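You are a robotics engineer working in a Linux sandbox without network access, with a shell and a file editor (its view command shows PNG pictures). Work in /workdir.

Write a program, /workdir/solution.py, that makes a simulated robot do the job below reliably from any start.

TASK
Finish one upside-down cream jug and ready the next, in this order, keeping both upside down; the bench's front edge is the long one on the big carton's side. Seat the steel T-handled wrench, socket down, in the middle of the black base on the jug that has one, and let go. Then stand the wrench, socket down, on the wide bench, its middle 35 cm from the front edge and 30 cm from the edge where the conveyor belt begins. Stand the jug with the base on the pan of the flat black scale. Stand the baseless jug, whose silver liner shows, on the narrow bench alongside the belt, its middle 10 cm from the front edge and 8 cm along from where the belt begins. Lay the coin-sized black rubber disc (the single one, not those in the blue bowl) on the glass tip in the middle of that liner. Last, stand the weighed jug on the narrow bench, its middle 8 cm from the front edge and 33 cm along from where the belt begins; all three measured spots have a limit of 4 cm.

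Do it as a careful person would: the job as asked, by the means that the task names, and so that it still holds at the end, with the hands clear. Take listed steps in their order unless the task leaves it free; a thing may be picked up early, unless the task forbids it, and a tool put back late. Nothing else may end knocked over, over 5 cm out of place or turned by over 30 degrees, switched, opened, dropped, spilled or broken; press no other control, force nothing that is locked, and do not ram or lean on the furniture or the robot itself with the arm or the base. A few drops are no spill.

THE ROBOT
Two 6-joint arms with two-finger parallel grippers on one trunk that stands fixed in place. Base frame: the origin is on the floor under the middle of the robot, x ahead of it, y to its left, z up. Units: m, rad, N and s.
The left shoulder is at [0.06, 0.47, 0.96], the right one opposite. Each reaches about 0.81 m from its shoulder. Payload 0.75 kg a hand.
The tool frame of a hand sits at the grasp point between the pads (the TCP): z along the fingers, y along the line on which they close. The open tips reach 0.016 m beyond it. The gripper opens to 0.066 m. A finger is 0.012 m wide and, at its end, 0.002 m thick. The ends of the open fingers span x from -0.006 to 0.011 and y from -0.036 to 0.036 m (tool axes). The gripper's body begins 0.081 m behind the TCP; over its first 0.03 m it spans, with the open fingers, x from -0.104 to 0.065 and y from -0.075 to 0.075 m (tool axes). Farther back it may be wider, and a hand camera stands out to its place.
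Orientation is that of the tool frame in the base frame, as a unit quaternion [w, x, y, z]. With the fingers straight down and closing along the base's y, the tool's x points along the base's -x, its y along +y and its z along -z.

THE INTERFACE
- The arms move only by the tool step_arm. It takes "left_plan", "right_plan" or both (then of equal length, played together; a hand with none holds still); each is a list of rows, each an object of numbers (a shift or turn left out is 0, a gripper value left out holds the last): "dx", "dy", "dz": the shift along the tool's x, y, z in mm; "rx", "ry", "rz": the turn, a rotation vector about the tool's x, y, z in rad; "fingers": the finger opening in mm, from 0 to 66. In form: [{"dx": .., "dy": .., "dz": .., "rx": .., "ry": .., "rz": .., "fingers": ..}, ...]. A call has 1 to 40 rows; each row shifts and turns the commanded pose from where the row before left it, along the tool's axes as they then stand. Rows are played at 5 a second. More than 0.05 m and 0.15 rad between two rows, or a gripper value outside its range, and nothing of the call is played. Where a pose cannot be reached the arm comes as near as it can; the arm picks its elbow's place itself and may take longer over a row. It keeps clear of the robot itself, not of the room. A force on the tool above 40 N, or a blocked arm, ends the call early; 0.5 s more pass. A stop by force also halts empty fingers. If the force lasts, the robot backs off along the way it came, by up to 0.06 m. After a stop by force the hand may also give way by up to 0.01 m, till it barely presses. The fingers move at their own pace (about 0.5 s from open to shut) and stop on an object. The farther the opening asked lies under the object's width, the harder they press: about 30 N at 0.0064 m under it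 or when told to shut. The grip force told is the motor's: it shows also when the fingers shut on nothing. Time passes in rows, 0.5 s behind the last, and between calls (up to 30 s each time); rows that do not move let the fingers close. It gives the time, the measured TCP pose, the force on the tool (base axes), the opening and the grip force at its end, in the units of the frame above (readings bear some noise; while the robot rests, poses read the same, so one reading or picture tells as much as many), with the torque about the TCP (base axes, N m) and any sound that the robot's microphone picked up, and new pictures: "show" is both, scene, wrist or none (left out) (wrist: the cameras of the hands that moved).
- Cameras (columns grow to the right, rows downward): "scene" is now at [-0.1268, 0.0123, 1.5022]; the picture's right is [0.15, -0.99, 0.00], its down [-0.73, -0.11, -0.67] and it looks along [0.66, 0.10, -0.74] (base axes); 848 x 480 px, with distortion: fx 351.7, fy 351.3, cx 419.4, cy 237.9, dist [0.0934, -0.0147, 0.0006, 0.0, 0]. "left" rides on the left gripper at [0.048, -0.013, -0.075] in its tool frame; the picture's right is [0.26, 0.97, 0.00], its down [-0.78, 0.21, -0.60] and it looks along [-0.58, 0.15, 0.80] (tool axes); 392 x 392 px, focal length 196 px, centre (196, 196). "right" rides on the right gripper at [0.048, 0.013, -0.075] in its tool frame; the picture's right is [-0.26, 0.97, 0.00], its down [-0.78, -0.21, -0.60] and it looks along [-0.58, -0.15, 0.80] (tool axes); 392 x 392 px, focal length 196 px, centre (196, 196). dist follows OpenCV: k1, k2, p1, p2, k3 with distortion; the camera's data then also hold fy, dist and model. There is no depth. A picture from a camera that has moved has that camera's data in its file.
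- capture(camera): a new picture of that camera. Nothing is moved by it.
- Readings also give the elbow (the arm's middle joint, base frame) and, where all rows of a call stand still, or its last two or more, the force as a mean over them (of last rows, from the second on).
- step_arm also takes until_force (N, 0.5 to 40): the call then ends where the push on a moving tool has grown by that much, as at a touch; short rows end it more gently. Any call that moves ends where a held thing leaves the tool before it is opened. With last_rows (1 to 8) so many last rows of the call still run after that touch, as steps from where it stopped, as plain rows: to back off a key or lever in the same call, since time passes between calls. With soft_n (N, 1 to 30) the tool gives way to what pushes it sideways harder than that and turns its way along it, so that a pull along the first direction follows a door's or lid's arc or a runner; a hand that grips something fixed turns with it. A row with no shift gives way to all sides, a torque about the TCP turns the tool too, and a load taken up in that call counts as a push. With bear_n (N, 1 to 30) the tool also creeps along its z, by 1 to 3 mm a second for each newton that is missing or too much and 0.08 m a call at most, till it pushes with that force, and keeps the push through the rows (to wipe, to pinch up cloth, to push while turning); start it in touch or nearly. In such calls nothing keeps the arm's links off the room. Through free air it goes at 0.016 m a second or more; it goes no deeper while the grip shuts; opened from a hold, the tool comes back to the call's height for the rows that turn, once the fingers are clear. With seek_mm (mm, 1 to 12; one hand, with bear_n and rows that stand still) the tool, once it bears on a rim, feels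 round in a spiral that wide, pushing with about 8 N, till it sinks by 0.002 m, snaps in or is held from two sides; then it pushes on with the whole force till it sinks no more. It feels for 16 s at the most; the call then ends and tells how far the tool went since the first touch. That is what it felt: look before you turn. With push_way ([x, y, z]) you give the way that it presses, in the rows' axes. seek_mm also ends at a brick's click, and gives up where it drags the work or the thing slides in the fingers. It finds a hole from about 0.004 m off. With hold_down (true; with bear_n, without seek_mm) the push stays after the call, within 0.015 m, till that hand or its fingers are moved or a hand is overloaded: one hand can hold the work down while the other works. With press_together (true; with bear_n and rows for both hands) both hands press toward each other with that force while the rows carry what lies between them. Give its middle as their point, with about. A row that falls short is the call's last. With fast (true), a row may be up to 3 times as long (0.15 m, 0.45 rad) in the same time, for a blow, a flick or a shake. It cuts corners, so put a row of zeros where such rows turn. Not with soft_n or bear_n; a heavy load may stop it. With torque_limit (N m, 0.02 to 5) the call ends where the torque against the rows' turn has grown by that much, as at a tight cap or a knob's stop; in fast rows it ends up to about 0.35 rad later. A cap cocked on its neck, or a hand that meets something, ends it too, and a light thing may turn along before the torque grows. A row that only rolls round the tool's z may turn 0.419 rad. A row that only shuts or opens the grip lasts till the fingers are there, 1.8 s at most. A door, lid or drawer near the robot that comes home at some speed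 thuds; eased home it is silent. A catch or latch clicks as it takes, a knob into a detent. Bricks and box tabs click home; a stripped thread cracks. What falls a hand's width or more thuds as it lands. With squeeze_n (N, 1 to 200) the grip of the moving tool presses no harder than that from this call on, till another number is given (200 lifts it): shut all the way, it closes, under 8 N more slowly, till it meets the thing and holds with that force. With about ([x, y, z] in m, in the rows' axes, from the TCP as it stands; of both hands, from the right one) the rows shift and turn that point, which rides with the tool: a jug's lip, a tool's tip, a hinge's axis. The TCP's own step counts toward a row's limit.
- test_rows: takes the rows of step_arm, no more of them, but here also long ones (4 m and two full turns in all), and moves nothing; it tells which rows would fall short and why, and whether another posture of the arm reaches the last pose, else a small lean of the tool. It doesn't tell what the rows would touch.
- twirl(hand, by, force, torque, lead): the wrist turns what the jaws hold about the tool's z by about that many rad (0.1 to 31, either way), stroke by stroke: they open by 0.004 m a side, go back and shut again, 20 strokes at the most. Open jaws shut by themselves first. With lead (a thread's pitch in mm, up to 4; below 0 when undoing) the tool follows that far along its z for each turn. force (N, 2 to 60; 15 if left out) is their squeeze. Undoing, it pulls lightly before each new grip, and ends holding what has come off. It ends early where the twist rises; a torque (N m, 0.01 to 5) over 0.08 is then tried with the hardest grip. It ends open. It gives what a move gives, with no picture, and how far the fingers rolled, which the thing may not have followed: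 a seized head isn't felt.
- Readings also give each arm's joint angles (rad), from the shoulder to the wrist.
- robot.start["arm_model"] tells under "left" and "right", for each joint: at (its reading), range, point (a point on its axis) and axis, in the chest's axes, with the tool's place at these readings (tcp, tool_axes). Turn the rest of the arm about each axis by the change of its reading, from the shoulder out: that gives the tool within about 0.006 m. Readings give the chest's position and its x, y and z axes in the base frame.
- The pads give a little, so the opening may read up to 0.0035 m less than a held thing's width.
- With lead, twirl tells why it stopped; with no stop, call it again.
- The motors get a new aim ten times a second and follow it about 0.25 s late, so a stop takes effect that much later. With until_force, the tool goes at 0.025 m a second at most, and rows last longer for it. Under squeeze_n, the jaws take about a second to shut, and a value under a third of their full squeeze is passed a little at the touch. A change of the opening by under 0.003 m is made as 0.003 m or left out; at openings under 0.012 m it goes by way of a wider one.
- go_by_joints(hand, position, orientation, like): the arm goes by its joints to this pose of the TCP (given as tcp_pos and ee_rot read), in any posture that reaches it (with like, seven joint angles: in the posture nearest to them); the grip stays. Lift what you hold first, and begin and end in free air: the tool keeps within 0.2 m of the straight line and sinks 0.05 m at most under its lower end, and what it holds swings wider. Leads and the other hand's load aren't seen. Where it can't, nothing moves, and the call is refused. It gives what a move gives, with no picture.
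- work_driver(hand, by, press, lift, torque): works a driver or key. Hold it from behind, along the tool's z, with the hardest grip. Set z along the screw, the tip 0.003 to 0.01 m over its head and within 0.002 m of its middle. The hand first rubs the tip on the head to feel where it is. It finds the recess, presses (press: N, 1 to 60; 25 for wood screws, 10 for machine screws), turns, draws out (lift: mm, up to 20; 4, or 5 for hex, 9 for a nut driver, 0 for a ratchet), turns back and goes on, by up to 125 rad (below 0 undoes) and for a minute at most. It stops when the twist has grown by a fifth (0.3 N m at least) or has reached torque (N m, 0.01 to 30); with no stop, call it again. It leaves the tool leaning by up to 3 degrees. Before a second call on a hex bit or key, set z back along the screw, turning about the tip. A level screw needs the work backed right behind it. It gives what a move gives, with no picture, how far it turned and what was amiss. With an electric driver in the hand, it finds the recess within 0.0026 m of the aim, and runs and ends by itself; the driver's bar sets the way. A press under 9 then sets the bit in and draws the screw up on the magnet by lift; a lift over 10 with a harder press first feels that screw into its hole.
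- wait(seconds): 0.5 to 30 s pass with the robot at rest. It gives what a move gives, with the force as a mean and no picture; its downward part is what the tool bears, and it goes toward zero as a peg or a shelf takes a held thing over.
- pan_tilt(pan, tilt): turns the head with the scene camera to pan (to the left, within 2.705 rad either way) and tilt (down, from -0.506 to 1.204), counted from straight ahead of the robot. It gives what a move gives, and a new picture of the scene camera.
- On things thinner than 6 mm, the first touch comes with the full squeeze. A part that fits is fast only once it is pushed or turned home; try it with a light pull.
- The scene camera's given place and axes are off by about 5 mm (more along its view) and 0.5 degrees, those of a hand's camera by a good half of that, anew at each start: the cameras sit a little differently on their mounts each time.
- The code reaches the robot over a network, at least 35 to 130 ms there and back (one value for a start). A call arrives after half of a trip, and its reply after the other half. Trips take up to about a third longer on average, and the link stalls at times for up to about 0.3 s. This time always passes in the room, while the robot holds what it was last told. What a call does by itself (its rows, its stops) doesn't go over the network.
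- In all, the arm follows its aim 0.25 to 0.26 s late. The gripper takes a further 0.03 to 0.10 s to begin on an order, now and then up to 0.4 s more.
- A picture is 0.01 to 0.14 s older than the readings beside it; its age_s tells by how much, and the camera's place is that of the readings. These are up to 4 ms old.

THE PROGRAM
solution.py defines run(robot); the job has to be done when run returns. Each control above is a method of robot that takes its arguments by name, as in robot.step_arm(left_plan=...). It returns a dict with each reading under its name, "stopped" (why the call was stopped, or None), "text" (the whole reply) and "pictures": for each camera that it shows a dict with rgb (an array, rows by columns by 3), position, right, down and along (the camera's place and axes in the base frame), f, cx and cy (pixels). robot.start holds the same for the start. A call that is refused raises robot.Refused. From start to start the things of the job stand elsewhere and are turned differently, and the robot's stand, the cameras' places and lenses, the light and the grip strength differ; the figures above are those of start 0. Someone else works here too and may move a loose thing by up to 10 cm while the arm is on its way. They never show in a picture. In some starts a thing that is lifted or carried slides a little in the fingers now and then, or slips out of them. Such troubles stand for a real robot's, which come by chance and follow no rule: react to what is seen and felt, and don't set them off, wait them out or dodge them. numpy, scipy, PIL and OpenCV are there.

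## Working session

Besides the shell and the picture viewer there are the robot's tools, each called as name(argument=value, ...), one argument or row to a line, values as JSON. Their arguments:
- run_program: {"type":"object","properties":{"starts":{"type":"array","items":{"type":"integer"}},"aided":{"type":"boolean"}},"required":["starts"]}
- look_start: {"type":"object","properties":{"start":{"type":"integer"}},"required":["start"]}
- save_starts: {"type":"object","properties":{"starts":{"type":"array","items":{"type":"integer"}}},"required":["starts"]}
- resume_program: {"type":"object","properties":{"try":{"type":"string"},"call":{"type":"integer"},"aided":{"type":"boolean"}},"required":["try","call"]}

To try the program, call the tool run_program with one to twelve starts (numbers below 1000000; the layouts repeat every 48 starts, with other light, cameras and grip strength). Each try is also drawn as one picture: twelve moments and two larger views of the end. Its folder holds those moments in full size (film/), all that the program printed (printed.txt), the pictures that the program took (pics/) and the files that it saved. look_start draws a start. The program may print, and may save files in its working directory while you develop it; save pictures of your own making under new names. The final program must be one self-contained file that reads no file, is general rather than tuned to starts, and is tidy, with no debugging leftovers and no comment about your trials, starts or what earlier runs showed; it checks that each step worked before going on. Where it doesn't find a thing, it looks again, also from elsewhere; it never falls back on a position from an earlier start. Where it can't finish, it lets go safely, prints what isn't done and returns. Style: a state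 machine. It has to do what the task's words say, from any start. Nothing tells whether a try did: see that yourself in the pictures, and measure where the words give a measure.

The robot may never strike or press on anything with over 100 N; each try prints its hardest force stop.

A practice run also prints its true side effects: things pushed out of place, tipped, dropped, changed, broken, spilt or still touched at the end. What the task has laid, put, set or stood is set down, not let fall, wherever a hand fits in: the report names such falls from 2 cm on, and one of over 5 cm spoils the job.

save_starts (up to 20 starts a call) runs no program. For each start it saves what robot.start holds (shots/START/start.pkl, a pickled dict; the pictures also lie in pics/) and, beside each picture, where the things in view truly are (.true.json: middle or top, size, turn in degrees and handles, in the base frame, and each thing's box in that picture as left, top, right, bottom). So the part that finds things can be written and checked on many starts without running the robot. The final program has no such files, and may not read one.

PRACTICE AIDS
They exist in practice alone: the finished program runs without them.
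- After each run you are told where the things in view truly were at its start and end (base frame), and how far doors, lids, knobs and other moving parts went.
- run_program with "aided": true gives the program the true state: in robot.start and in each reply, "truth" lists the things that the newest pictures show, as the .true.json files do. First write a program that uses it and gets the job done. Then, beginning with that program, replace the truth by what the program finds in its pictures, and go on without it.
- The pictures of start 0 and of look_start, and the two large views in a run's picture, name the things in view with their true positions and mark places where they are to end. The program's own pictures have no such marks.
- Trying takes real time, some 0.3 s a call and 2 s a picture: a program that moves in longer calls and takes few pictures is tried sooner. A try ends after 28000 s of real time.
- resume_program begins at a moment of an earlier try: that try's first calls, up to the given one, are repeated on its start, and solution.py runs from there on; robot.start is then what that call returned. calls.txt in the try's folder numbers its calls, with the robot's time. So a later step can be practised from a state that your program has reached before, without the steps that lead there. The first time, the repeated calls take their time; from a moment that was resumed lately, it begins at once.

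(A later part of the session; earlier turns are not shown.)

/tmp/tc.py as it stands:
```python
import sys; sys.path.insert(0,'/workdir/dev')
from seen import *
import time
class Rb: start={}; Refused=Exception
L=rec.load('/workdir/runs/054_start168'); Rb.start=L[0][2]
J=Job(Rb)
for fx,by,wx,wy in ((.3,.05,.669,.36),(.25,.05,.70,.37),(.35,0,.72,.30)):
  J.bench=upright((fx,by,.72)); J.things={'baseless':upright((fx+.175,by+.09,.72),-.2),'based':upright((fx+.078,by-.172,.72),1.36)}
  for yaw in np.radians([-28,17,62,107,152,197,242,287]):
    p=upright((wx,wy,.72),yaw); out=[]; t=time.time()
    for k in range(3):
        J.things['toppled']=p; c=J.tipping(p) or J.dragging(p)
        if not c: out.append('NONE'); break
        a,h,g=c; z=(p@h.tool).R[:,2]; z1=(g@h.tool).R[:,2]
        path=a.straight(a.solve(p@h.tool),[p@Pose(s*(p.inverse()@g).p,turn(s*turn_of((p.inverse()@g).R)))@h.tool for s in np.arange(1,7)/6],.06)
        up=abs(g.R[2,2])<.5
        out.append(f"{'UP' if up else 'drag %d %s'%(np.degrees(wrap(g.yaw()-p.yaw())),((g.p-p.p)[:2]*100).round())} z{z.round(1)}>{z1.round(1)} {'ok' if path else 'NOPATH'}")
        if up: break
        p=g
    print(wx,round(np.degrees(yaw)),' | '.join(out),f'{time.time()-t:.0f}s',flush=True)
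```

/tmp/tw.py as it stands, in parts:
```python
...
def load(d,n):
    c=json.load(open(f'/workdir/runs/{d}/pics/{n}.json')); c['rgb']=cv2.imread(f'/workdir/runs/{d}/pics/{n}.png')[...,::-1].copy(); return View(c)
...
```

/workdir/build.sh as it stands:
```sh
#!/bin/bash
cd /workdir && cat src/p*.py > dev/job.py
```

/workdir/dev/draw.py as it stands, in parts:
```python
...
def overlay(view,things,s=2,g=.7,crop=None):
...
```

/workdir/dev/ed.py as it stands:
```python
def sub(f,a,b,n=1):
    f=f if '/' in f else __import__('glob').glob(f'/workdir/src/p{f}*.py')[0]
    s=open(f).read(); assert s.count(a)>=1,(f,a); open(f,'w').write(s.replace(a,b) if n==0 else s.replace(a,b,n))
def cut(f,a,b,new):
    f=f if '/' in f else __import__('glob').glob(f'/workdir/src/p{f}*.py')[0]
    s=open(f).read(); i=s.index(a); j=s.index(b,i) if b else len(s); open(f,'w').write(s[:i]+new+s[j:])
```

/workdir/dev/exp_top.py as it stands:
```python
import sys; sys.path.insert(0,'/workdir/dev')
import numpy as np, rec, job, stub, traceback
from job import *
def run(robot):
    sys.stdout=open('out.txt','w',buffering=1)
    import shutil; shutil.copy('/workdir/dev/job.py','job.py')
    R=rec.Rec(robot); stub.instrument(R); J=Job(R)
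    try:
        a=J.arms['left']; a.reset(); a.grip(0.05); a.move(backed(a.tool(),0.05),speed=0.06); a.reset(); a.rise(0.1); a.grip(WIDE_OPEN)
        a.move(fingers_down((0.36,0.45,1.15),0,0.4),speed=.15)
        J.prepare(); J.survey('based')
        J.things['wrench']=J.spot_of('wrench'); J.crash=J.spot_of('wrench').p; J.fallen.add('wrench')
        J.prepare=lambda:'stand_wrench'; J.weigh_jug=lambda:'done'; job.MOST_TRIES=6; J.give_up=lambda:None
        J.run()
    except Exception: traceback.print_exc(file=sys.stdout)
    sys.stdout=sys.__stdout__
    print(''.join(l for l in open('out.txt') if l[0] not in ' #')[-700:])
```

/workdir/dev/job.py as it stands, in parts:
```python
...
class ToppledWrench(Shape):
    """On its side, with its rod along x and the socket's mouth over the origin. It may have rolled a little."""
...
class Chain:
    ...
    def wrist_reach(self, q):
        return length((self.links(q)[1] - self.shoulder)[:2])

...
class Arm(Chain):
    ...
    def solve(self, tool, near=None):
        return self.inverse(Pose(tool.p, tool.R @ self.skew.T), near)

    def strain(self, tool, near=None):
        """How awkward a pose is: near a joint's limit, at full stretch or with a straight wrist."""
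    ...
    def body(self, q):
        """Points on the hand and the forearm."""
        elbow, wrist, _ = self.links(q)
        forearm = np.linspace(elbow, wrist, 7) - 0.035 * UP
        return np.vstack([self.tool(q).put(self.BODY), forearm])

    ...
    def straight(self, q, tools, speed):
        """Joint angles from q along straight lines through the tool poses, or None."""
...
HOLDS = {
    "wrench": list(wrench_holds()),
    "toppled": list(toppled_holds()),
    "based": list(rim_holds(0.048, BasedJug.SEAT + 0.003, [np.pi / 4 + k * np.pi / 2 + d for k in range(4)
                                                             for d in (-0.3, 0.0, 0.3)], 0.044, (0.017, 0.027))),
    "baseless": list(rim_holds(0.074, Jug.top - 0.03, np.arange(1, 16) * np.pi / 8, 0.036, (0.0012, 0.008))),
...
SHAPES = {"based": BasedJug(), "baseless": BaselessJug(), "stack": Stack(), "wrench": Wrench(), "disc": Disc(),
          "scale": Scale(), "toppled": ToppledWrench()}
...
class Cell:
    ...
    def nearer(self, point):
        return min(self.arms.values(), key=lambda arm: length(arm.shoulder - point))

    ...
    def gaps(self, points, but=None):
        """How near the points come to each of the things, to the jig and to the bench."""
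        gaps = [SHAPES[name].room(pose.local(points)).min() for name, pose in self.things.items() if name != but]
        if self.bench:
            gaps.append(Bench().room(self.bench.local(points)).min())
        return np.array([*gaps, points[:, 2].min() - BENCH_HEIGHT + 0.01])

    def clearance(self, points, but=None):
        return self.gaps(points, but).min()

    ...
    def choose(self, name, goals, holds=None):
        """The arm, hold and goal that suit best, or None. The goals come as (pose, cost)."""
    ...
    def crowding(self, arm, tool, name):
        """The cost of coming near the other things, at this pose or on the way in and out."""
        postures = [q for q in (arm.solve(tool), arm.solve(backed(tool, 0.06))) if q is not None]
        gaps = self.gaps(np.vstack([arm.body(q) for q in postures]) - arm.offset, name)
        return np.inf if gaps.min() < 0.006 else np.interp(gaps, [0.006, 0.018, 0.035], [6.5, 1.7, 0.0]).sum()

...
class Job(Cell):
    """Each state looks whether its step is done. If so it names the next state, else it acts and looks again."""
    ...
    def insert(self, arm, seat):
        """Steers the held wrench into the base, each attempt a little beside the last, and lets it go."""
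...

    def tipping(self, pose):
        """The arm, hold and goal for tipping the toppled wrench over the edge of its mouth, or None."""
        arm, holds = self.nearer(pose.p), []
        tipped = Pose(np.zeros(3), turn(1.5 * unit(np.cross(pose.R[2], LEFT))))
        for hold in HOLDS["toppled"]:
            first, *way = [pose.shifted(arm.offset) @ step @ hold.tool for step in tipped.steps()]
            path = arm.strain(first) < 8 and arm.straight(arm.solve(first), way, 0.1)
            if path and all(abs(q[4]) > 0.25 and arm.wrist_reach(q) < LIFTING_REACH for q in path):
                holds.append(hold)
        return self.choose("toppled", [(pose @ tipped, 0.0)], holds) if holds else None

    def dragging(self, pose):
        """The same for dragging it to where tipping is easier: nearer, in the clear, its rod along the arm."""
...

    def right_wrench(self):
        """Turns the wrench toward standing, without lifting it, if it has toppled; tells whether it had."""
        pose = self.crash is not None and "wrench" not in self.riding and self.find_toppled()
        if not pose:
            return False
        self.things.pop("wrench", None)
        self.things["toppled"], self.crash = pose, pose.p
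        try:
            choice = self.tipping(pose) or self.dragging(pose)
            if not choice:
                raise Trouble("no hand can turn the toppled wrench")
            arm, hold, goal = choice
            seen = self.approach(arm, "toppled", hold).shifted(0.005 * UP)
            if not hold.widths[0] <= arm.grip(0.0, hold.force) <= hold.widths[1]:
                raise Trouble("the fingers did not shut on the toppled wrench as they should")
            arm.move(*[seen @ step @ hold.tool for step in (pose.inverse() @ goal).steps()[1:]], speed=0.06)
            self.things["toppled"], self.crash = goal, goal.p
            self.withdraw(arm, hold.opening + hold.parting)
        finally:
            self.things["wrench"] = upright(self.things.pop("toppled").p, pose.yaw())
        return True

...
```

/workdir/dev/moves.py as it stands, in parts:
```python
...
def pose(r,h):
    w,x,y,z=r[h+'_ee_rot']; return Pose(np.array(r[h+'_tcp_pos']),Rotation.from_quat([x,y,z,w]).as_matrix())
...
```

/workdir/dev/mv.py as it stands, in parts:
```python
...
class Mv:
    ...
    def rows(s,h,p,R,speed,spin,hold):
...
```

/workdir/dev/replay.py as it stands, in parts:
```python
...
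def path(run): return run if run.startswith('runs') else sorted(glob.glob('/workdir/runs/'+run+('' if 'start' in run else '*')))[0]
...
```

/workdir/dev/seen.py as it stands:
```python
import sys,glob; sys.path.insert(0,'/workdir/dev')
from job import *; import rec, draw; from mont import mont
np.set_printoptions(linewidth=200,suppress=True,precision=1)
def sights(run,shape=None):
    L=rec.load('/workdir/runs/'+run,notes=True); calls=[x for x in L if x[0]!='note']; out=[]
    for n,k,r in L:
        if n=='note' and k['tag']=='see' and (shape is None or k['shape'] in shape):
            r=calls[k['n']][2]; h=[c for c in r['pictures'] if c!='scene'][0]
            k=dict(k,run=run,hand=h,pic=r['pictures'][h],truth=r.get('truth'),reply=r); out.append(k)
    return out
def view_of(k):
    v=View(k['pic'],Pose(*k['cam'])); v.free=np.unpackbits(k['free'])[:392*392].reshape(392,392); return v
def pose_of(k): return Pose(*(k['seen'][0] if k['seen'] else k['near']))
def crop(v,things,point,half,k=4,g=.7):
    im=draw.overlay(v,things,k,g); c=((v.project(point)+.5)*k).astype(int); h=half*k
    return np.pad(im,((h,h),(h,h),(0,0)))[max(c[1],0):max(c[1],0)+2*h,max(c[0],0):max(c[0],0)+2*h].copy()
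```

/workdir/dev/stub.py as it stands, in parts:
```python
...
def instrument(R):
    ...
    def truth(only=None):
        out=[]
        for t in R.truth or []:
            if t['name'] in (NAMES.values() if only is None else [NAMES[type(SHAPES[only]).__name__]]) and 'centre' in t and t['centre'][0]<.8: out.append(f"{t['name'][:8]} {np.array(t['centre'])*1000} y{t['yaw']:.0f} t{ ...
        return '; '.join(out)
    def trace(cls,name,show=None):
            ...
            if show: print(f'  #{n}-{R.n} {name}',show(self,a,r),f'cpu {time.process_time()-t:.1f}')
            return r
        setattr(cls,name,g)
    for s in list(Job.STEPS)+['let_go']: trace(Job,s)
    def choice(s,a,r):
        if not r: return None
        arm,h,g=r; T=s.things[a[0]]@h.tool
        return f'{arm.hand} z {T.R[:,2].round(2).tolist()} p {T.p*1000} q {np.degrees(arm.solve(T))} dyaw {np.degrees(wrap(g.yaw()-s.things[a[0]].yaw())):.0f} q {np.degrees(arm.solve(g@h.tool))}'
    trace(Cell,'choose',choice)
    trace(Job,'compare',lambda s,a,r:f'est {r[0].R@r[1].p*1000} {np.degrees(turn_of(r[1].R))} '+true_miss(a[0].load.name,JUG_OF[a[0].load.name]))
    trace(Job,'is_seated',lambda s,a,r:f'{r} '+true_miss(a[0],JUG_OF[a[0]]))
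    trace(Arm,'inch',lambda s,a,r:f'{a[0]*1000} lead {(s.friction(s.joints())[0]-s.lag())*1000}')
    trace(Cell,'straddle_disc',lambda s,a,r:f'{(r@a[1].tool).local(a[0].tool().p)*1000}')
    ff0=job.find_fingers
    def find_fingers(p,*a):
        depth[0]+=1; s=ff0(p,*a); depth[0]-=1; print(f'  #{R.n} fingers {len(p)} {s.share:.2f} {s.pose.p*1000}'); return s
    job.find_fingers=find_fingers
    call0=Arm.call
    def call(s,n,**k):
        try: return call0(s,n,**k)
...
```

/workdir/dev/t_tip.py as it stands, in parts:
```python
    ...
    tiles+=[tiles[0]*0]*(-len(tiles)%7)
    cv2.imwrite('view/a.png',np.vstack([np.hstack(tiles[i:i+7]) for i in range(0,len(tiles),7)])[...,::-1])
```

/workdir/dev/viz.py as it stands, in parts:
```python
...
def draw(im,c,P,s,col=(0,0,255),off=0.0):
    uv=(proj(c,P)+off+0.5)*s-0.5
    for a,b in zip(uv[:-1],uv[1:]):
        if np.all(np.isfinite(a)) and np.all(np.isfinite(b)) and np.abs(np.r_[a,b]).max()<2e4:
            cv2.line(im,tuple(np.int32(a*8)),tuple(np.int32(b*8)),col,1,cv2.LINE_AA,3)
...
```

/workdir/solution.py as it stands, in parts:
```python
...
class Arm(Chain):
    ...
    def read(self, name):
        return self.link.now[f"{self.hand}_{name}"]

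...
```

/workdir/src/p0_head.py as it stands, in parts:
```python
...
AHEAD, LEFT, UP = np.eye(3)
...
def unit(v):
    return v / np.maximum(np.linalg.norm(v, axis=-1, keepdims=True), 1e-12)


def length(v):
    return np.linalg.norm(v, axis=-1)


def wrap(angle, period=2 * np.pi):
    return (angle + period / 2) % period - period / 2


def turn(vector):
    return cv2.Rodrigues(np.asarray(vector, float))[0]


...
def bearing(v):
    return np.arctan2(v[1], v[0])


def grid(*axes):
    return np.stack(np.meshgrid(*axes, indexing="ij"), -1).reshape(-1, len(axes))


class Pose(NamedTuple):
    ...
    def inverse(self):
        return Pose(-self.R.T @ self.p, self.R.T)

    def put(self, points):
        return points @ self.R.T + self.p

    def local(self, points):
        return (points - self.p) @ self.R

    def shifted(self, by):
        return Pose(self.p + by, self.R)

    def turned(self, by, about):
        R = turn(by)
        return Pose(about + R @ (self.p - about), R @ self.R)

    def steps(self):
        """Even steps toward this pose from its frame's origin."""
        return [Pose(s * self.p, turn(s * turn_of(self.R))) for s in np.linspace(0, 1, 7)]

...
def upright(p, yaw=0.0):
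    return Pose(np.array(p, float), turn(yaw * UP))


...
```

```bash
cd /workdir; cat > /tmp/tc2.py <<'E'
import sys; sys.path.insert(0,'/workdir/dev')
from seen import *
class Rb: start={}; Refused=Exception
L=rec.load('/workdir/runs/054_start168'); Rb.start=L[0][2]
J=Job(Rb); a=J.arms['left']
for fx,by,x,y,yaw in ((.3,.05,.629,.44,197),(.3,.05,.629,.44,177),(.25,.05,.58,.37,-13+0),(.25,.05,.58,.37,169),(.35,0,.68,.42,-5),(.35,0,.68,.38,172)):
    J.bench=upright((fx,by,.72)); J.things={'baseless':upright((fx+.175,by+.09,.72),-.2),'based':upright((fx+.078,by-.172,.72),1.36)}
    p=upright((x,y,.72),np.radians(yaw)); J.things['toppled']=p; ch=Pose(np.zeros(3),turn(-1.5*AHEAD)); rows=[]
    for h in HOLDS['toppled']:
        T=[p@s@h.tool for s in ch.steps()]
        if a.strain(T[0])>8: continue
        Q=a.straight(a.solve(T[0]),T[1:],.1)
        if not Q: continue
        g=lambda q:J.gaps(a.body(q),'toppled')*1000
        rows.append((a.strain(T[0])+a.strain(T[-1],Q[-2]),min(abs(q[4]) for q in Q),max(a.wrist_reach(q) for q in Q),J.crowding(a,T[0],'toppled'),J.crowding(a,T[-1],'toppled'),T[0].R[:,2]*10,T[0].R[:,0]*10,g(Q[0]).round(),g(Q[-1]).round()))
    print(x,y,yaw,len(rows))
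    for r in sorted(rows,key=lambda r:r[0]+min(r[3],9)+min(r[4],9))[:5]: print('  ',*['%.2f'%v for v in r[:5]],*[k.round() for k in r[5:]])
E
./py /tmp/tc2.py
```

```text
0.629 0.44 197 9
   1.69 0.61 0.55 3.29 0.21 [ 4. -7. -6.] [-9. -4. -1.] [268. 477.  15.  32.] [ 58. 291. 177.  95.]
   2.69 0.60 0.57 1.61 2.01 [ 4. -5. -7.] [-9. -4. -2.] [250. 462.  19.  52.] [ 44. 269. 193.  74.]
   1.70 0.30 0.53 0.00 inf [ 5. -5. -7.] [-8. -5. -3.] [239. 449.  39.  44.] [ 24. 250. 205.  67.]
   1.11 0.31 0.51 1.09 inf [ 6. -6. -6.] [-8. -6. -2.] [257. 464.  36.  25.] [ 41. 270. 189.  87.]
   2.57 0.28 0.55 0.00 inf [ 5. -3. -8.] [-8. -4. -3.] [223. 433.  45.  62.] [ 15. 234. 220.  48.]
0.629 0.44 177 20
   0.87 0.42 0.48 inf 0.00 [ 4. -7. -6.] [-9. -3. -2.] [302. 512. -23.  25.] [ 73. 303. 175.  87.]
   0.99 0.74 0.52 inf 0.00 [ 2. -8. -6.] [-10.  -1.  -1.] [310. 523. -34.  32.] [ 74. 302. 167.  95.]
   1.31 0.35 0.48 0.00 inf [ 4. -1. -9.] [-9.  0. -4.] [235. 444.  43.  76.] [ 23. 233. 246.  15.]
   0.96 0.38 0.48 1.47 inf [ 4. -3. -9.] [-9. -1. -4.] [249. 458.  22.  70.] [ 21. 237. 230.  31.]
   2.60 1.05 0.55 inf 0.00 [-0. -8. -6.] [-10.   1.   0.] [317. 531. -45.  36.] [ 76. 305. 157. 101.]
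0.58 0.37 -13 37
   0.55 0.64 0.47 inf 0.00 [ 4.  7. -6.] [-9.  4. -1.] [-38. 173. 282.  32.] [192. 413.  57.  95.]
   0.90 0.33 0.43 inf 0.00 [ 5.  6. -6.] [-8.  5. -2.] [-44. 171. 285.  25.] [187. 405.  68.  87.]
   0.92 0.32 0.43 inf 0.00 [ 5.  5. -7.] [-8.  5. -3.] [-24. 198. 265.  44.] [206. 425.  46.  67.]
   0.63 0.94 0.51 inf 0.34 [ 2.  8. -6.] [-10.   2.   0.] [-48. 172. 277.  36.] [196. 419.  50. 101.]
   1.66 0.05 0.40 inf 0.00 [ 7.  5. -5.] [ 7. -6.  4.] [-11. 179. 280.  18.] [182. 397.  82.  76.]
0.58 0.37 169 38
   0.69 0.60 0.48 0.00 inf [ 1. -3. -9.] [-10.   1.  -2.] [198. 411.  48.  84.] [-24. 182. 282.  34.]
   0.89 0.28 0.44 0.00 inf [ 3. -3. -9.] [-9.  1. -4.] [196. 407.  61.  70.] [-35. 179. 283.  31.]
   0.92 0.30 0.43 0.00 inf [ 3. -5. -8.] [-9. -0. -3.] [212. 424.  46.  62.] [-25. 196. 266.  48.]
   1.12 0.57 0.48 0.00 inf [  2.  -1. -10.] [-10.   2.  -2.] [182. 395.  64.  91.] [-25. 178. 299.  17.]
   1.18 0.26 0.44 0.00 inf [ 4. -2. -9.] [-9.  1. -4.] [183. 392.  72.  76.] [-33. 176. 291.  15.]
0.68 0.42 -5 12
   1.43 0.22 0.49 3.43 0.56 [ 6.  6. -5.] [-8.  5. -4.] [ 51. 257. 209.  18.] [264. 476.  29.  76.]
   1.20 0.21 0.48 0.12 6.24 [ 6.  5. -6.] [-8.  4. -4.] [ 69. 282. 190.  35.] [280. 494.   7.  59.]
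   1.10 0.53 0.52 0.00 inf [ 4.  4. -8.] [-9.  3. -3.] [ 87. 307. 165.  62.] [308. 521. -22.  48.]
   1.21 0.20 0.48 0.00 inf [ 6.  3. -7.] [-8.  3. -5.] [ 95. 305. 172.  47.] [298. 507.  -8.  42.]
   1.52 0.18 0.49 0.00 inf [ 6.  2. -8.] [-8.  2. -5.] [105. 318. 155.  53.] [310. 513. -13.  26.]
0.68 0.38 172 13
   1.21 0.21 0.48 3.91 1.32 [ 5. -5. -7.] [-9. -2. -5.] [261. 469.  14.  47.] [ 46. 253. 219.  42.]
   1.54 0.19 0.49 0.00 5.29 [ 5. -3. -8.] [-8. -1. -5.] [248. 455.  37.  53.] [ 37. 239. 233.  26.]
   1.18 0.22 0.48 inf 0.00 [ 5. -6. -6.] [-9. -2. -4.] [277. 486.  -2.  35.] [ 61. 275. 203.  59.]
   2.28 0.17 0.49 0.00 8.01 [ 5. -2. -8.] [-8.  1. -6.] [236. 443.  52.  59.] [ 40. 236. 238.  13.]
   1.46 0.23 0.49 inf 0.00 [ 5. -7. -5.] [-9. -3. -4.] [294. 503. -13.  18.] [ 84. 300. 184.  76.]
```

```bash
cd /workdir; PYTHONPATH=dev python3 - <<'E'
from ed import *
cut('6','    def tipping(self, pose):','    def right_wrench(self):','''    def tipping(self, arm, pose):
        """The cost, hold and goal of the best way to tip the toppled wrench over the edge of its mouth."""
        tipped = Pose(np.zeros(3), turn(1.3 * unit(np.cross(pose.R[2], LEFT))))
        steps, best = [pose.shifted(arm.offset) @ step for step in tipped.steps()], (np.inf, None)
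        for hold in HOLDS["toppled"]:
            tools, q, cost = [step @ hold.tool for step in steps], None, 0.0
            is_apt = hold.tool.R[1, 2] > 0 and tools[0].R[:, 0] @ unit(pose.p - arm.shoulder) < -0.5
            for tool in tools if is_apt else ():
                cost, q = max(cost, arm.strain(tool, q)), arm.solve(tool, q)
                if cost >= best[0]:
                    break
            if is_apt and cost < best[0]:
                cost += sum(self.crowding(arm, tool, "toppled") for tool in tools[::6])
                best = min(best, (cost + 0.5 * sum(hold is tried for *_, tried in self.tried_holds), hold), key=first)
        return *best, pose @ tipped

    def righting(self, pose):
        """The arm, hold and goal for tipping it, or else for dragging it to where that is easier; or None."""
        arm, skin, goals = self.nearer(pose.p), SHAPES["toppled"].skin() + 0.005 * UP, []
        cost, hold, tipped = self.tipping(arm, pose)
        for by, *shift in grid(np.linspace(-1.6, 1.6, 13), *[np.linspace(-0.08, 0.08, 5)] * 2, [0.0]) if cost > 5 else ():
            goal = pose.turned(by * UP, pose.p).shifted(shift)
            askew = abs(wrap(goal.yaw() - bearing(goal.p - arm.shoulder), np.pi))
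            if askew < 0.6 and self.bench.local(goal.p)[0] > min(self.bench.local(pose.p)[0], 0.28) - 0.001:
                way = np.vstack([(pose @ step).put(skin) for step in (pose.inverse() @ goal).steps()[2:]])
                then = min(self.tipping(arm, goal)[0], 8 + 30 * abs(length(goal.p - arm.shoulder) - 0.6) + 3 * askew)
                goals += [(goal, then + 0.5 * abs(by))] * bool(then < cost - 3 and self.clearance(way, "toppled") > 0.002)
        return goals and self.choose("toppled", goals) or (hold and (arm, hold, tipped))

''')
sub('6','choice = self.tipping(pose) or self.dragging(pose)','choice = self.righting(pose)')
sub('6','''                best = min(best, (cost + 0.5 * sum(hold is tried for *_, tried in self.tried_holds), hold), key=first)''','''                cost += sum(hold is tried for *_, tried in self.tried_holds)
                best = (cost, hold) if cost < best[0] else best''')
E
./build.sh; sed -i 's/c=J.tipping(p) or J.dragging(p)/c=J.righting(p)/; s/\[-28,17,62,107,152,197,242,287\]/[-28,62,107,152,242]/; s/up=abs(g.R\[2,2\])<.5/up=abs(g.R[2,2])<.5; out.append("%.1f"%J.tipping(a,p)[0])/' /tmp/tc.py; timeout 200 ./py /tmp/tc.py
```

```text
0.669 -28 inf | drag 15 [-8.  8.] z[ 0.2 -0.  -1. ]>[ 0.2  0.1 -1. ] ok | 0.5 | UP z[ 0.5  0.3 -0.8]>[ 0.2 -0.7 -0.6] ok 4s
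0.669 62 inf | drag -61 [-8.  8.] z[ 0.6 -0.3 -0.8]>[ 0.  -0.6 -0.8] ok | 0.6 | UP z[ 0.4  0.3 -0.9]>[ 0.4 -0.8 -0.5] ok 5s
0.669 107 inf | drag 76 [-8.  8.] z[ 0.6  0.2 -0.8]>[-0.   0.6 -0.8] ok | 0.5 | UP z[ 0.4 -0.6 -0.7]>[ 0.4  0.5 -0.8] ok 5s
0.669 152 inf | drag 30 [-8.  8.] z[ 0.3  0.2 -0.9]>[ 0.2  0.3 -0.9] ok | 0.6 | UP z[ 0.4 -0.6 -0.7]>[ 0.4  0.5 -0.8] ok 4s
0.669 242 inf | drag -45 [-8.  4.] z[ 0.1 -0.  -1. ]>[ 0.  -0.1 -1. ] ok | 0.5 | UP z[ 0.2 -0.8 -0.6]>[-0.1  0.4 -0.9] ok 5s
0.7 -28 inf | drag 45 [-8.  4.] z[ 0.2 -0.  -1. ]>[ 0.2  0.2 -1. ] ok | 1.2 | UP z[ 0.3  0.2 -0.9]>[ 0.6 -0.7 -0.3] ok 3s
0.7 62 inf | drag -45 [-8.  4.] z[ 0.6 -0.3 -0.8]>[ 0.2 -0.6 -0.8] ok | 1.4 | UP z[ 0.3  0.2 -0.9]>[ 0.6 -0.7 -0.3] ok 4s
0.7 107 inf | drag 91 [-8.  0.] z[ 0.7 -0.  -0.7]>[-0.   0.7 -0.7] ok | 1.8 | UP z[ 0.4 -0.5 -0.7]>[ 0.   0.6 -0.8] ok 4s
0.7 152 inf | drag 45 [-8.  0.] z[ 0.6  0.2 -0.8]>[ 0.2  0.5 -0.8] ok | 1.7 | UP z[ 0.4 -0.5 -0.7]>[ 0.   0.6 -0.8] ok 3s
0.7 242 inf | drag -45 [-8.  0.] z[ 0.3 -0.1 -1. ]>[ 0.1 -0.3 -1. ] ok | 1.9 | UP z[ 0.4 -0.6 -0.7]>[ 0.   0.6 -0.8] ok 4s
0.72 -28 10.2 | drag 15 [-8.  8.] z[ 0.4 -0.1 -0.9]>[ 0.4  0.  -0.9] ok | 0.4 | UP z[ 0.5  0.3 -0.8]>[ 0.2 -0.7 -0.6] ok 2s
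0.72 62 NONE 2s
0.72 107 inf | drag 76 [-8.  8.] z[ 0.8  0.  -0.6]>[ 0.2  0.8 -0.6] ok | 0.5 | UP z[ 0.4 -0.6 -0.7]>[ 0.4  0.5 -0.8] ok 2s
0.72 152 inf | drag 30 [-8.  8.] z[ 0.6 -0.  -0.8]>[ 0.6  0.3 -0.8] ok | 0.5 | UP z[ 0.4 -0.6 -0.7]>[ 0.4  0.5 -0.8] ok 2s
0.72 242 inf | drag -45 [-8.  8.] z[ 0.4 -0.2 -0.9]>[ 0.1 -0.5 -0.9] ok | 1.4 | UP z[ 0.4 -0.7 -0.6]>[ 0.1  0.4 -0.9] ok 2s
```

```bash
cd /workdir; python3 - <<'E'
s=open('dev/stub.py').read()
if 'righting' not in s:
    s=s.replace("    trace(Cell,'choose',choice)\n","    trace(Cell,'choose',choice)\n    trace(Job,'righting',lambda s,a,r:r and f'z {(a[0]@r[1].tool).R[:,2]*10} -> {(r[2]@r[1].tool).R[:,2]*10} goal {r[2].p*1000} {np.degrees(r[2].yaw()):.0f} '+truth('wrench'))\n    trace(Arm,'grip',lambda s,a,r:f'{r*1000:.1f}')\n")
    open('dev/stub.py','w').write(s)
E
cp dev/exp_top.py solution.py; sed -n 70,80p runs/060_start201/calls.txt
```

```text
70 126.0 s step_arm
71 129.0 s step_arm
72 129.8 s step_arm
73 130.6 s step_arm
74 140.7 s step_arm
75 142.8 s step_arm
76 145.0 s step_arm
77 145.8 s go_by_joints
78 146.8 s step_arm
79 148.2 s go_by_joints
80 153.0 s step_arm
```

resume_program(
  try="060_start201",
  call=75,
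  aided=true,
)

```text
start 201: the program ran to its end; ended at 154 s after 6 calls; force stops 0; side effects: wrench tipped; picture: runs/061_start201/film.png
truly, at the start (base frame, m): socket wrench middle [0.388, -0.288, 0.756], turned -136.0 degrees; jug base middle [0.378, -0.122, 0.96], turned 78.0 degrees; based vacuum jug middle [0.383, -0.098, 0.841], turned 78.0 degrees; baseless vacuum jug middle [0.499, 0.135, 0.841], turned -14.0 degrees; rubber tip guard middle [0.38, -0.21, 0.724], turned -90.0 degrees; glass tip of the liner top [0.475, 0.141, 0.943], turned -134.0 degrees; jug base middle [0.459, -0.45, 0.896], turned -52.0 degrees; jug base middle [0.461, -0.45, 0.878], turned 80.0 degrees; jug lid middle [0.379, -0.119, 0.729], turned to 0.0 degrees (shut 0.0, open 70.0); jug base middle [0.461, -0.45, 0.86], turned -171.0 degrees; jug base middle [0.46, -0.45, 0.842], turned 35.0 degrees; jug base middle [0.461, -0.45, 0.824], turned 156.0 degrees; jug base middle [0.46, -0.45, 0.806], turned 62.0 degrees
truly, at the end (base frame, m): socket wrench middle [0.669, 0.333, 0.755], turned 152.0 degrees; jug base middle [0.378, -0.122, 0.96], turned 78.0 degrees; end bench top [0.73, 0.8, 0.72], turned -90.0 degrees; based vacuum jug middle [0.383, -0.098, 0.841], turned 78.0 degrees; kitchen scale pan top [0.55, -0.182, 0.738], turned 0.0 degrees; baseless vacuum jug middle [0.499, 0.135, 0.841], turned -14.0 degrees; rubber tip guard middle [0.38, -0.21, 0.724], turned -90.0 degrees; glass tip of the liner top [0.475, 0.141, 0.943], turned -134.0 degrees; jug base middle [0.459, -0.45, 0.896], turned -52.0 degrees; jug base middle [0.461, -0.45, 0.878], turned 80.0 degrees; jug base middle [0.461, -0.45, 0.86], turned -171.0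 degrees; jug base middle [0.46, -0.45, 0.842], turned 35.0 degrees; jug base middle [0.461, -0.45, 0.824], turned 156.0 degrees; jug base middle [0.376, -0.571, 0.77], turned 108.0 degrees; jug base middle [0.46, -0.45, 0.806], turned 62.0 degrees; jug base middle [0.46, -0.45, 0.788], turned -36.0 degrees
truly, parts that move: jug lid turns from 0 (shut) to 70 (open) degrees: 0 at the start, 0 to 0 on the way, 0 at the end; kitchen scale tare button slides from 0 (shut) to 2 (open) mm: -0 at the start, -0 to -0 on the way, -0 at the end; mains switch turns from 0 (shut) to 90 (open) degrees: 90 at the start, 90 to 90 on the way, 90 at the end
Traceback (most recent call last):
job.Trouble: the left arm cannot reach [0.4 0.5 1.1]
```

```bash
cd /workdir; sed -i 's/        a.move(fingers_down((0.36,0.45,1.15),0,0.4),speed=.15)/        J.park()/' dev/exp_top.py; cp dev/exp_top.py solution.py
```

```text
(no output)
```

resume_program(
  try="060_start201",
  call=75,
  aided=true,
)

```text
start 201: the program ran to its end; ended at 331 s after 93 calls; force stops 3, the hardest at 40 N; side effects: wrench tipped; bare jug is still touched; picture: runs/062_start201/film.png
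truly, at the start (base frame, m): socket wrench middle [0.388, -0.288, 0.756], turned -136.0 degrees; jug base middle [0.378, -0.122, 0.96], turned 78.0 degrees; based vacuum jug middle [0.383, -0.098, 0.841], turned 78.0 degrees; baseless vacuum jug middle [0.499, 0.135, 0.841], turned -14.0 degrees; rubber tip guard middle [0.38, -0.21, 0.724], turned -90.0 degrees; glass tip of the liner top [0.475, 0.141, 0.943], turned -134.0 degrees; jug base middle [0.459, -0.45, 0.896], turned -52.0 degrees; jug base middle [0.461, -0.45, 0.878], turned 80.0 degrees; jug lid middle [0.379, -0.119, 0.729], turned to 0.0 degrees (shut 0.0, open 70.0); jug base middle [0.461, -0.45, 0.86], turned -171.0 degrees; jug base middle [0.46, -0.45, 0.842], turned 35.0 degrees; jug base middle [0.461, -0.45, 0.824], turned 156.0 degrees; jug base middle [0.46, -0.45, 0.806], turned 62.0 degrees
truly, at the end (base frame, m): socket wrench middle [0.608, 0.367, 0.755], turned -177.0 degrees; jug base middle [0.378, -0.122, 0.96], turned 78.0 degrees; end bench top [0.73, 0.8, 0.72], turned -90.0 degrees; based vacuum jug middle [0.383, -0.098, 0.841], turned 78.0 degrees; kitchen scale pan top [0.55, -0.182, 0.738], turned 0.0 degrees; baseless vacuum jug middle [0.473, 0.057, 0.848], turned -20.0 degrees; rubber tip guard middle [0.38, -0.21, 0.724], turned -90.0 degrees; glass tip of the liner top [0.443, 0.048, 0.948], turned -140.0 degrees; jug base middle [0.4, 0.33, 0.734], turned -90.0 degrees; jug base middle [0.459, -0.45, 0.896], turned -52.0 degrees; jug base middle [0.461, -0.45, 0.878], turned 80.0 degrees; jug base middle [0.461, -0.45, 0.86], turned -171.0 degrees; jug base middle [0.46, -0.45, 0.842], turned 35.0 degrees; jug base middle [0.461, -0.45, 0.824], turned 156.0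 degrees; jug base middle [0.376, -0.571, 0.77], turned 108.0 degrees; jug base middle [0.46, -0.45, 0.806], turned 62.0 degrees
truly, parts that move: jug lid turns from 0 (shut) to 70 (open) degrees: 0 at the start, 0 to 0 on the way, 0 at the end; mains switch turns from 0 (shut) to 90 (open) degrees: 90 at the start, 90 to 90 on the way, 90 at the end
 left arm was stopped: stopped in row 6 (left hand): the force on the tool passed its limit at 40 N (the readings are from after the stop); the commanded pose is now the measured one.
Trouble while standing the wrench on the wide bench: the left arm was stopped: stopped in row 4 (left hand): the arm was blocked; the commanded pose is now the measured one.
Trouble while standing the wrench on the wide bench: the toppled is not where it was.
Not done: standing the wrench on the wide bench; standing the jug with the base on the scale; standing the baseless jug on the narrow bench; laying the disc on the glass tip; standing the weighed jug on the narrow bench; making sure that all still stands.
```

```bash
cd /workdir; grep -v ' S \|by_joints\|fingers' runs/062_start201/out.txt | cut -c1-200
```

```text
  #1-2 grip 50.0 cpu 0.0
  #5-6 grip 65.9 cpu 0.0
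#9 prepare t=161.7 socket w [669. 333. 755.] y152 t90 z0.694; based va [383. -98. 841.] y78 t0 z0.72; baseless [499. 135. 841.] y-14 t0 z0.72; rubber t [ 380. -210.  724.] y-90 t0 z0.72
  #10-13 calibrate [ 48.8 -12.2 -73.1] cpu 0.1
  #15-18 calibrate [ 46.8  15.8 -75.7] cpu 0.1
#20 stand_wrench t=180.0 socket w [669. 333. 755.] y152 t90 z0.694; based va [383. -98. 841.] y78 t0 z0.72; baseless [499. 135. 841.] y-14 t0 z0.72; rubber t [ 380. -210.  724.] y-90 t0 z0.72
  #22 find H ToppledWrench 0.83/129 [688.2 382.2 725.5] yaw -29.3 tilt [ 1.8 -7. ] d [32.8 27.4  5.2]
  #22 find H Wrench NONE near [651.2 353.7 720. ] 
  #22-22 choose left z [0.15, -0.32, -0.94] p [598.6 352.5 740.5] q [  6.   50.6  75.5  25.1  45.8 -39. ] dyaw 46 q [13.9 42.1 93.9  4.9 23.6 27. ] cpu 0.1
  #22-22 righting z [ 1.5 -3.2 -9.4] -> [ 3.3 -1.2 -9.4] goal [608.2 422.2 720. ] 17 socket w [669. 333. 755.] y152 t90 z0.694 cpu 2.3
  #24 find H ToppledWrench 0.74/84 [681.5 362.1 711.9] yaw -33.1 tilt [-2.4 -7.3] d [ -6.8 -17.5  -8.2]
  #26 find H ToppledWrench 0.83/129 [686.5 355.  717.5] yaw -33.1 tilt [ -2.3 -10.8] d [ 2.9 -7.3  5.3]
  #31 STOP stretch 0.503 the left arm was stopped: stopped in row 3 (left hand): the force on the tool passed its limit at 40 N (the readings are from after the stop); the com
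Trouble while standing the wrench on the wide bench: the left arm was stopped: stopped in row 3 (left hand): the force on the tool passed its limit at 40 N (the readings are from after the stop); the 
#31 let_go t=209.7 
  #31-32 grip 45.4 cpu 0.0
#34 stand_wrench t=214.5 socket w [669. 333. 755.] y152 t90 z0.694; based va [383. -98. 841.] y78 t0 z0.72; baseless [499. 135. 841.] y-14 t0 z0.72; rubber t [ 380. -210.  724.] y-90 t0 z0.72
  #36 find H ToppledWrench 0.76/116 [689.2 381.7 732.2] yaw -27.5 tilt [ 7.1 -6.4] d [-1.2 22.4 14.2]
  #36 find H Wrench NONE near [686.5 355.  717.5] 
  #36-36 choose left z [0.33, 0.12, -0.94] p [603.2 375.3 738.4] q [ 13.8  47.6  82.3 -19.7  34.4  -0.1] dyaw 31 q [ 18.3  44.7  88.7 -28.6  42.5  40.7] cpu 0.1
  #36-36 righting z [ 3.3  1.2 -9.4] -> [ 2.2  2.7 -9.4] goal [610.9 448.9 720. ] 3 socket w [669. 333. 755.] y152 t90 z0.694 cpu 2.1
  #38 find H ToppledWrench 0.81/79 [691.8 366.9 725.1] yaw -31.3 tilt [ 1.9 -9.6] d [  0.6 -11.6   7.6]
  #40 find H ToppledWrench 0.79/143 [689.7 358.  724.6] yaw -29.6 tilt [ 5.  -5.5] d [  0.4 -10.8  -0.2]
  #44-45 grip 10.1 cpu 0.0
  #47-48 grip 58.0 cpu 0.0
#50 stand_wrench t=245.1 socket w [605. 367. 755.] y-177 t90 z0.7; based va [383. -98. 841.] y78 t0 z0.72; baseless [499. 135. 841.] y-14 t0 z0.72; rubber t [ 380. -210.  724.] y-90 t0 z0.72
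  #52 find H ToppledWrench 0.78/113 [606.9 420.8 713.8] yaw 0.0 tilt [ 1.1 -7.6] d [ -7.4  22.1 -11.2]
  #52 find H Wrench NONE near [609.7 398.  724.6] 
  #52-52 righting z [ 3.1  4.9 -8.2] -> [ 3.1 -6.6 -6.9] goal [608.1 471.7 720. ] 7 socket w [605. 367. 755.] y-177 t90 z0.7 cpu 0.0
  #54 find H ToppledWrench 0.80/97 [611.2 407.6 731.6] yaw 1.5 tilt [ 6.6 -1.5] d [  7.9 -16.5   7. ]
  #56 find H ToppledWrench 0.51/95 [622.5 405.8 734.1] yaw -0.2 tilt [ 9.  -6.9] d [ 8.1 -3.3  2.1]
  #61 STOP stretch 0.511 the left arm was stopped: stopped in row 3 (left hand): the force on the tool passed its limit at 40 N (the readings are from after the stop); the com
Trouble while standing the wrench on the wide bench: the left arm was stopped: stopped in row 3 (left hand): the force on the tool passed its limit at 40 N (the readings are from after the stop); the 
#61 let_go t=269.2 
  #61-62 grip 45.0 cpu 0.0
#64 stand_wrench t=273.9 socket w [605. 367. 755.] y-177 t90 z0.7; based va [383. -98. 841.] y78 t0 z0.72; baseless [486. 100. 842.] y-14 t2 z0.719; rubber t [ 380. -210.  724.] y-90 t0 z0.72
  #66 find H ToppledWrench 0.74/105 [607.7 423.2 720.3] yaw 0.6 tilt [ 3.4 -7.3] d [-19.3  15.3 -14.1]
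  #66 find H Wrench NONE near [622.5 405.8 734.1] 
  #66-66 righting z [ 4.8  4.9 -7.2] -> [ 5.  -5.6 -6.6] goal [593.3 489.1 720. ] 8 socket w [605. 367. 755.] y-177 t90 z0.7 cpu 0.0
  #68 find H ToppledWrench 0.81/96 [615.8 401.2 731.6] yaw -0.4 tilt [ 5.6 -7.6] d [  7.9 -23.3  -2.6]
  #70 find H ToppledWrench 0.58/102 [642.2 400.7 733.1] yaw -3.1 tilt [  7.9 -13.1] d [23.2 -1.8  0.8]
  #73 STOP stretch 0.475 the left arm was stopped: stopped in row 6 (left hand): the force on the tool passed its limit at 40 N (the readings are from after the stop); the com
Trouble while standing the wrench on the wide bench: the left arm was stopped: stopped in row 6 (left hand): the force on the tool passed its limit at 40 N (the readings are from after the stop); the 
#73 let_go t=291.6 
  #73-74 grip 45.0 cpu 0.0
#76 stand_wrench t=296.4 socket w [608. 367. 755.] y-177 t90 z0.707; based va [383. -98. 841.] y78 t0 z0.72; baseless [486. 104. 841.] y-14 t0 z0.72; rubber t [ 380. -210.  724.] y-90 t0 z0.72
  #78 find H ToppledWrench 0.66/97 [608.7 419.2 727. ] yaw -0.0 tilt [0.7 1.9] d [-32.4  18.1  -6.2]
  #78 find H Wrench NONE near [642.2 400.7 733.1] 
  #78-78 righting z [ 3.7  6.  -7.1] -> [ 3.7 -5.2 -7.7] goal [559.8 507.6 720. ] -2 socket w [608. 367. 755.] y-177 t90 z0.707 cpu 0.0
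  #80 find H ToppledWrench 0.85/91 [614.1 404.8 733.3] yaw 2.0 tilt [6.1 1.2] d [  5.  -17.7  -0. ]
  #81 STOP stretch 0.509 the left arm was stopped: stopped in row 4 (left hand): the arm was blocked; the commanded pose is now the measured one
Trouble while standing the wrench on the wide bench: the left arm was stopped: stopped in row 4 (left hand): the arm was blocked; the commanded pose is now the measured one.
#81 let_go t=308.5 
  #81-82 grip 65.9 cpu 0.0
#84 stand_wrench t=313.2 socket w [608. 367. 755.] y-177 t90 z0.707; based va [383. -98. 841.] y78 t0 z0.72; baseless [485.  97. 841.] y-14 t0 z0.72; rubber t [ 380. -210.  724.] y-90 t0 z0.72
  #86 find H ToppledWrench 0.72/103 [607.  422.  717.1] yaw 0.4 tilt [ 2.2 -3.2] d [ -9.   15.9 -16.2]
  #86 find H Wrench NONE near [614.1 404.8 733.3] 
  #86-86 righting z [ 2.3  6.6 -7.1] -> [ 2.4 -5.1 -8.3] goal [552.7 524.8 720. ] 4 socket w [608. 367. 755.] y-177 t90 z0.707 cpu 0.0
  #88 find H ToppledWrench 0.87/90 [615.6 403.1 733.4] yaw 1.8 tilt [ 5.8 -0.3] d [ 10.4 -21.1  -0. ]
  #90 find H ToppledWrench NONE near [615.6 403.1 733.4] 
Trouble while standing the wrench on the wide bench: the toppled is not where it was.
#90 let_go t=326.0 
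  #90-91 grip 65.9 cpu 0.0
Not done: standing the wrench on the wide bench; standing the jug with the base on the scale; standing the baseless jug on the narrow bench; laying the disc on the glass tip; standing the weighed jug 
```

```bash
cd /workdir; ./py - <<'E'
import sys; sys.path.insert(0,'/workdir/dev')
from seen import *
ims=[]
for k in sights('062_start201',['ToppledWrench']):
    if k['n'] in (24,26,38,40,54,56,70,90):
        im=cv2.resize(draw.overlay(view_of(k),[(ToppledWrench(),pose_of(k))],2),(400,400),interpolation=cv2.INTER_AREA); cv2.putText(im,str(k['n']),(2,390),0,.7,(0,255,255),2); ims.append(im)
cv2.imwrite('view/a.png',np.vstack([np.hstack(ims[:4]),np.hstack(ims[4:])]))
E
```

```text
(no output)
```

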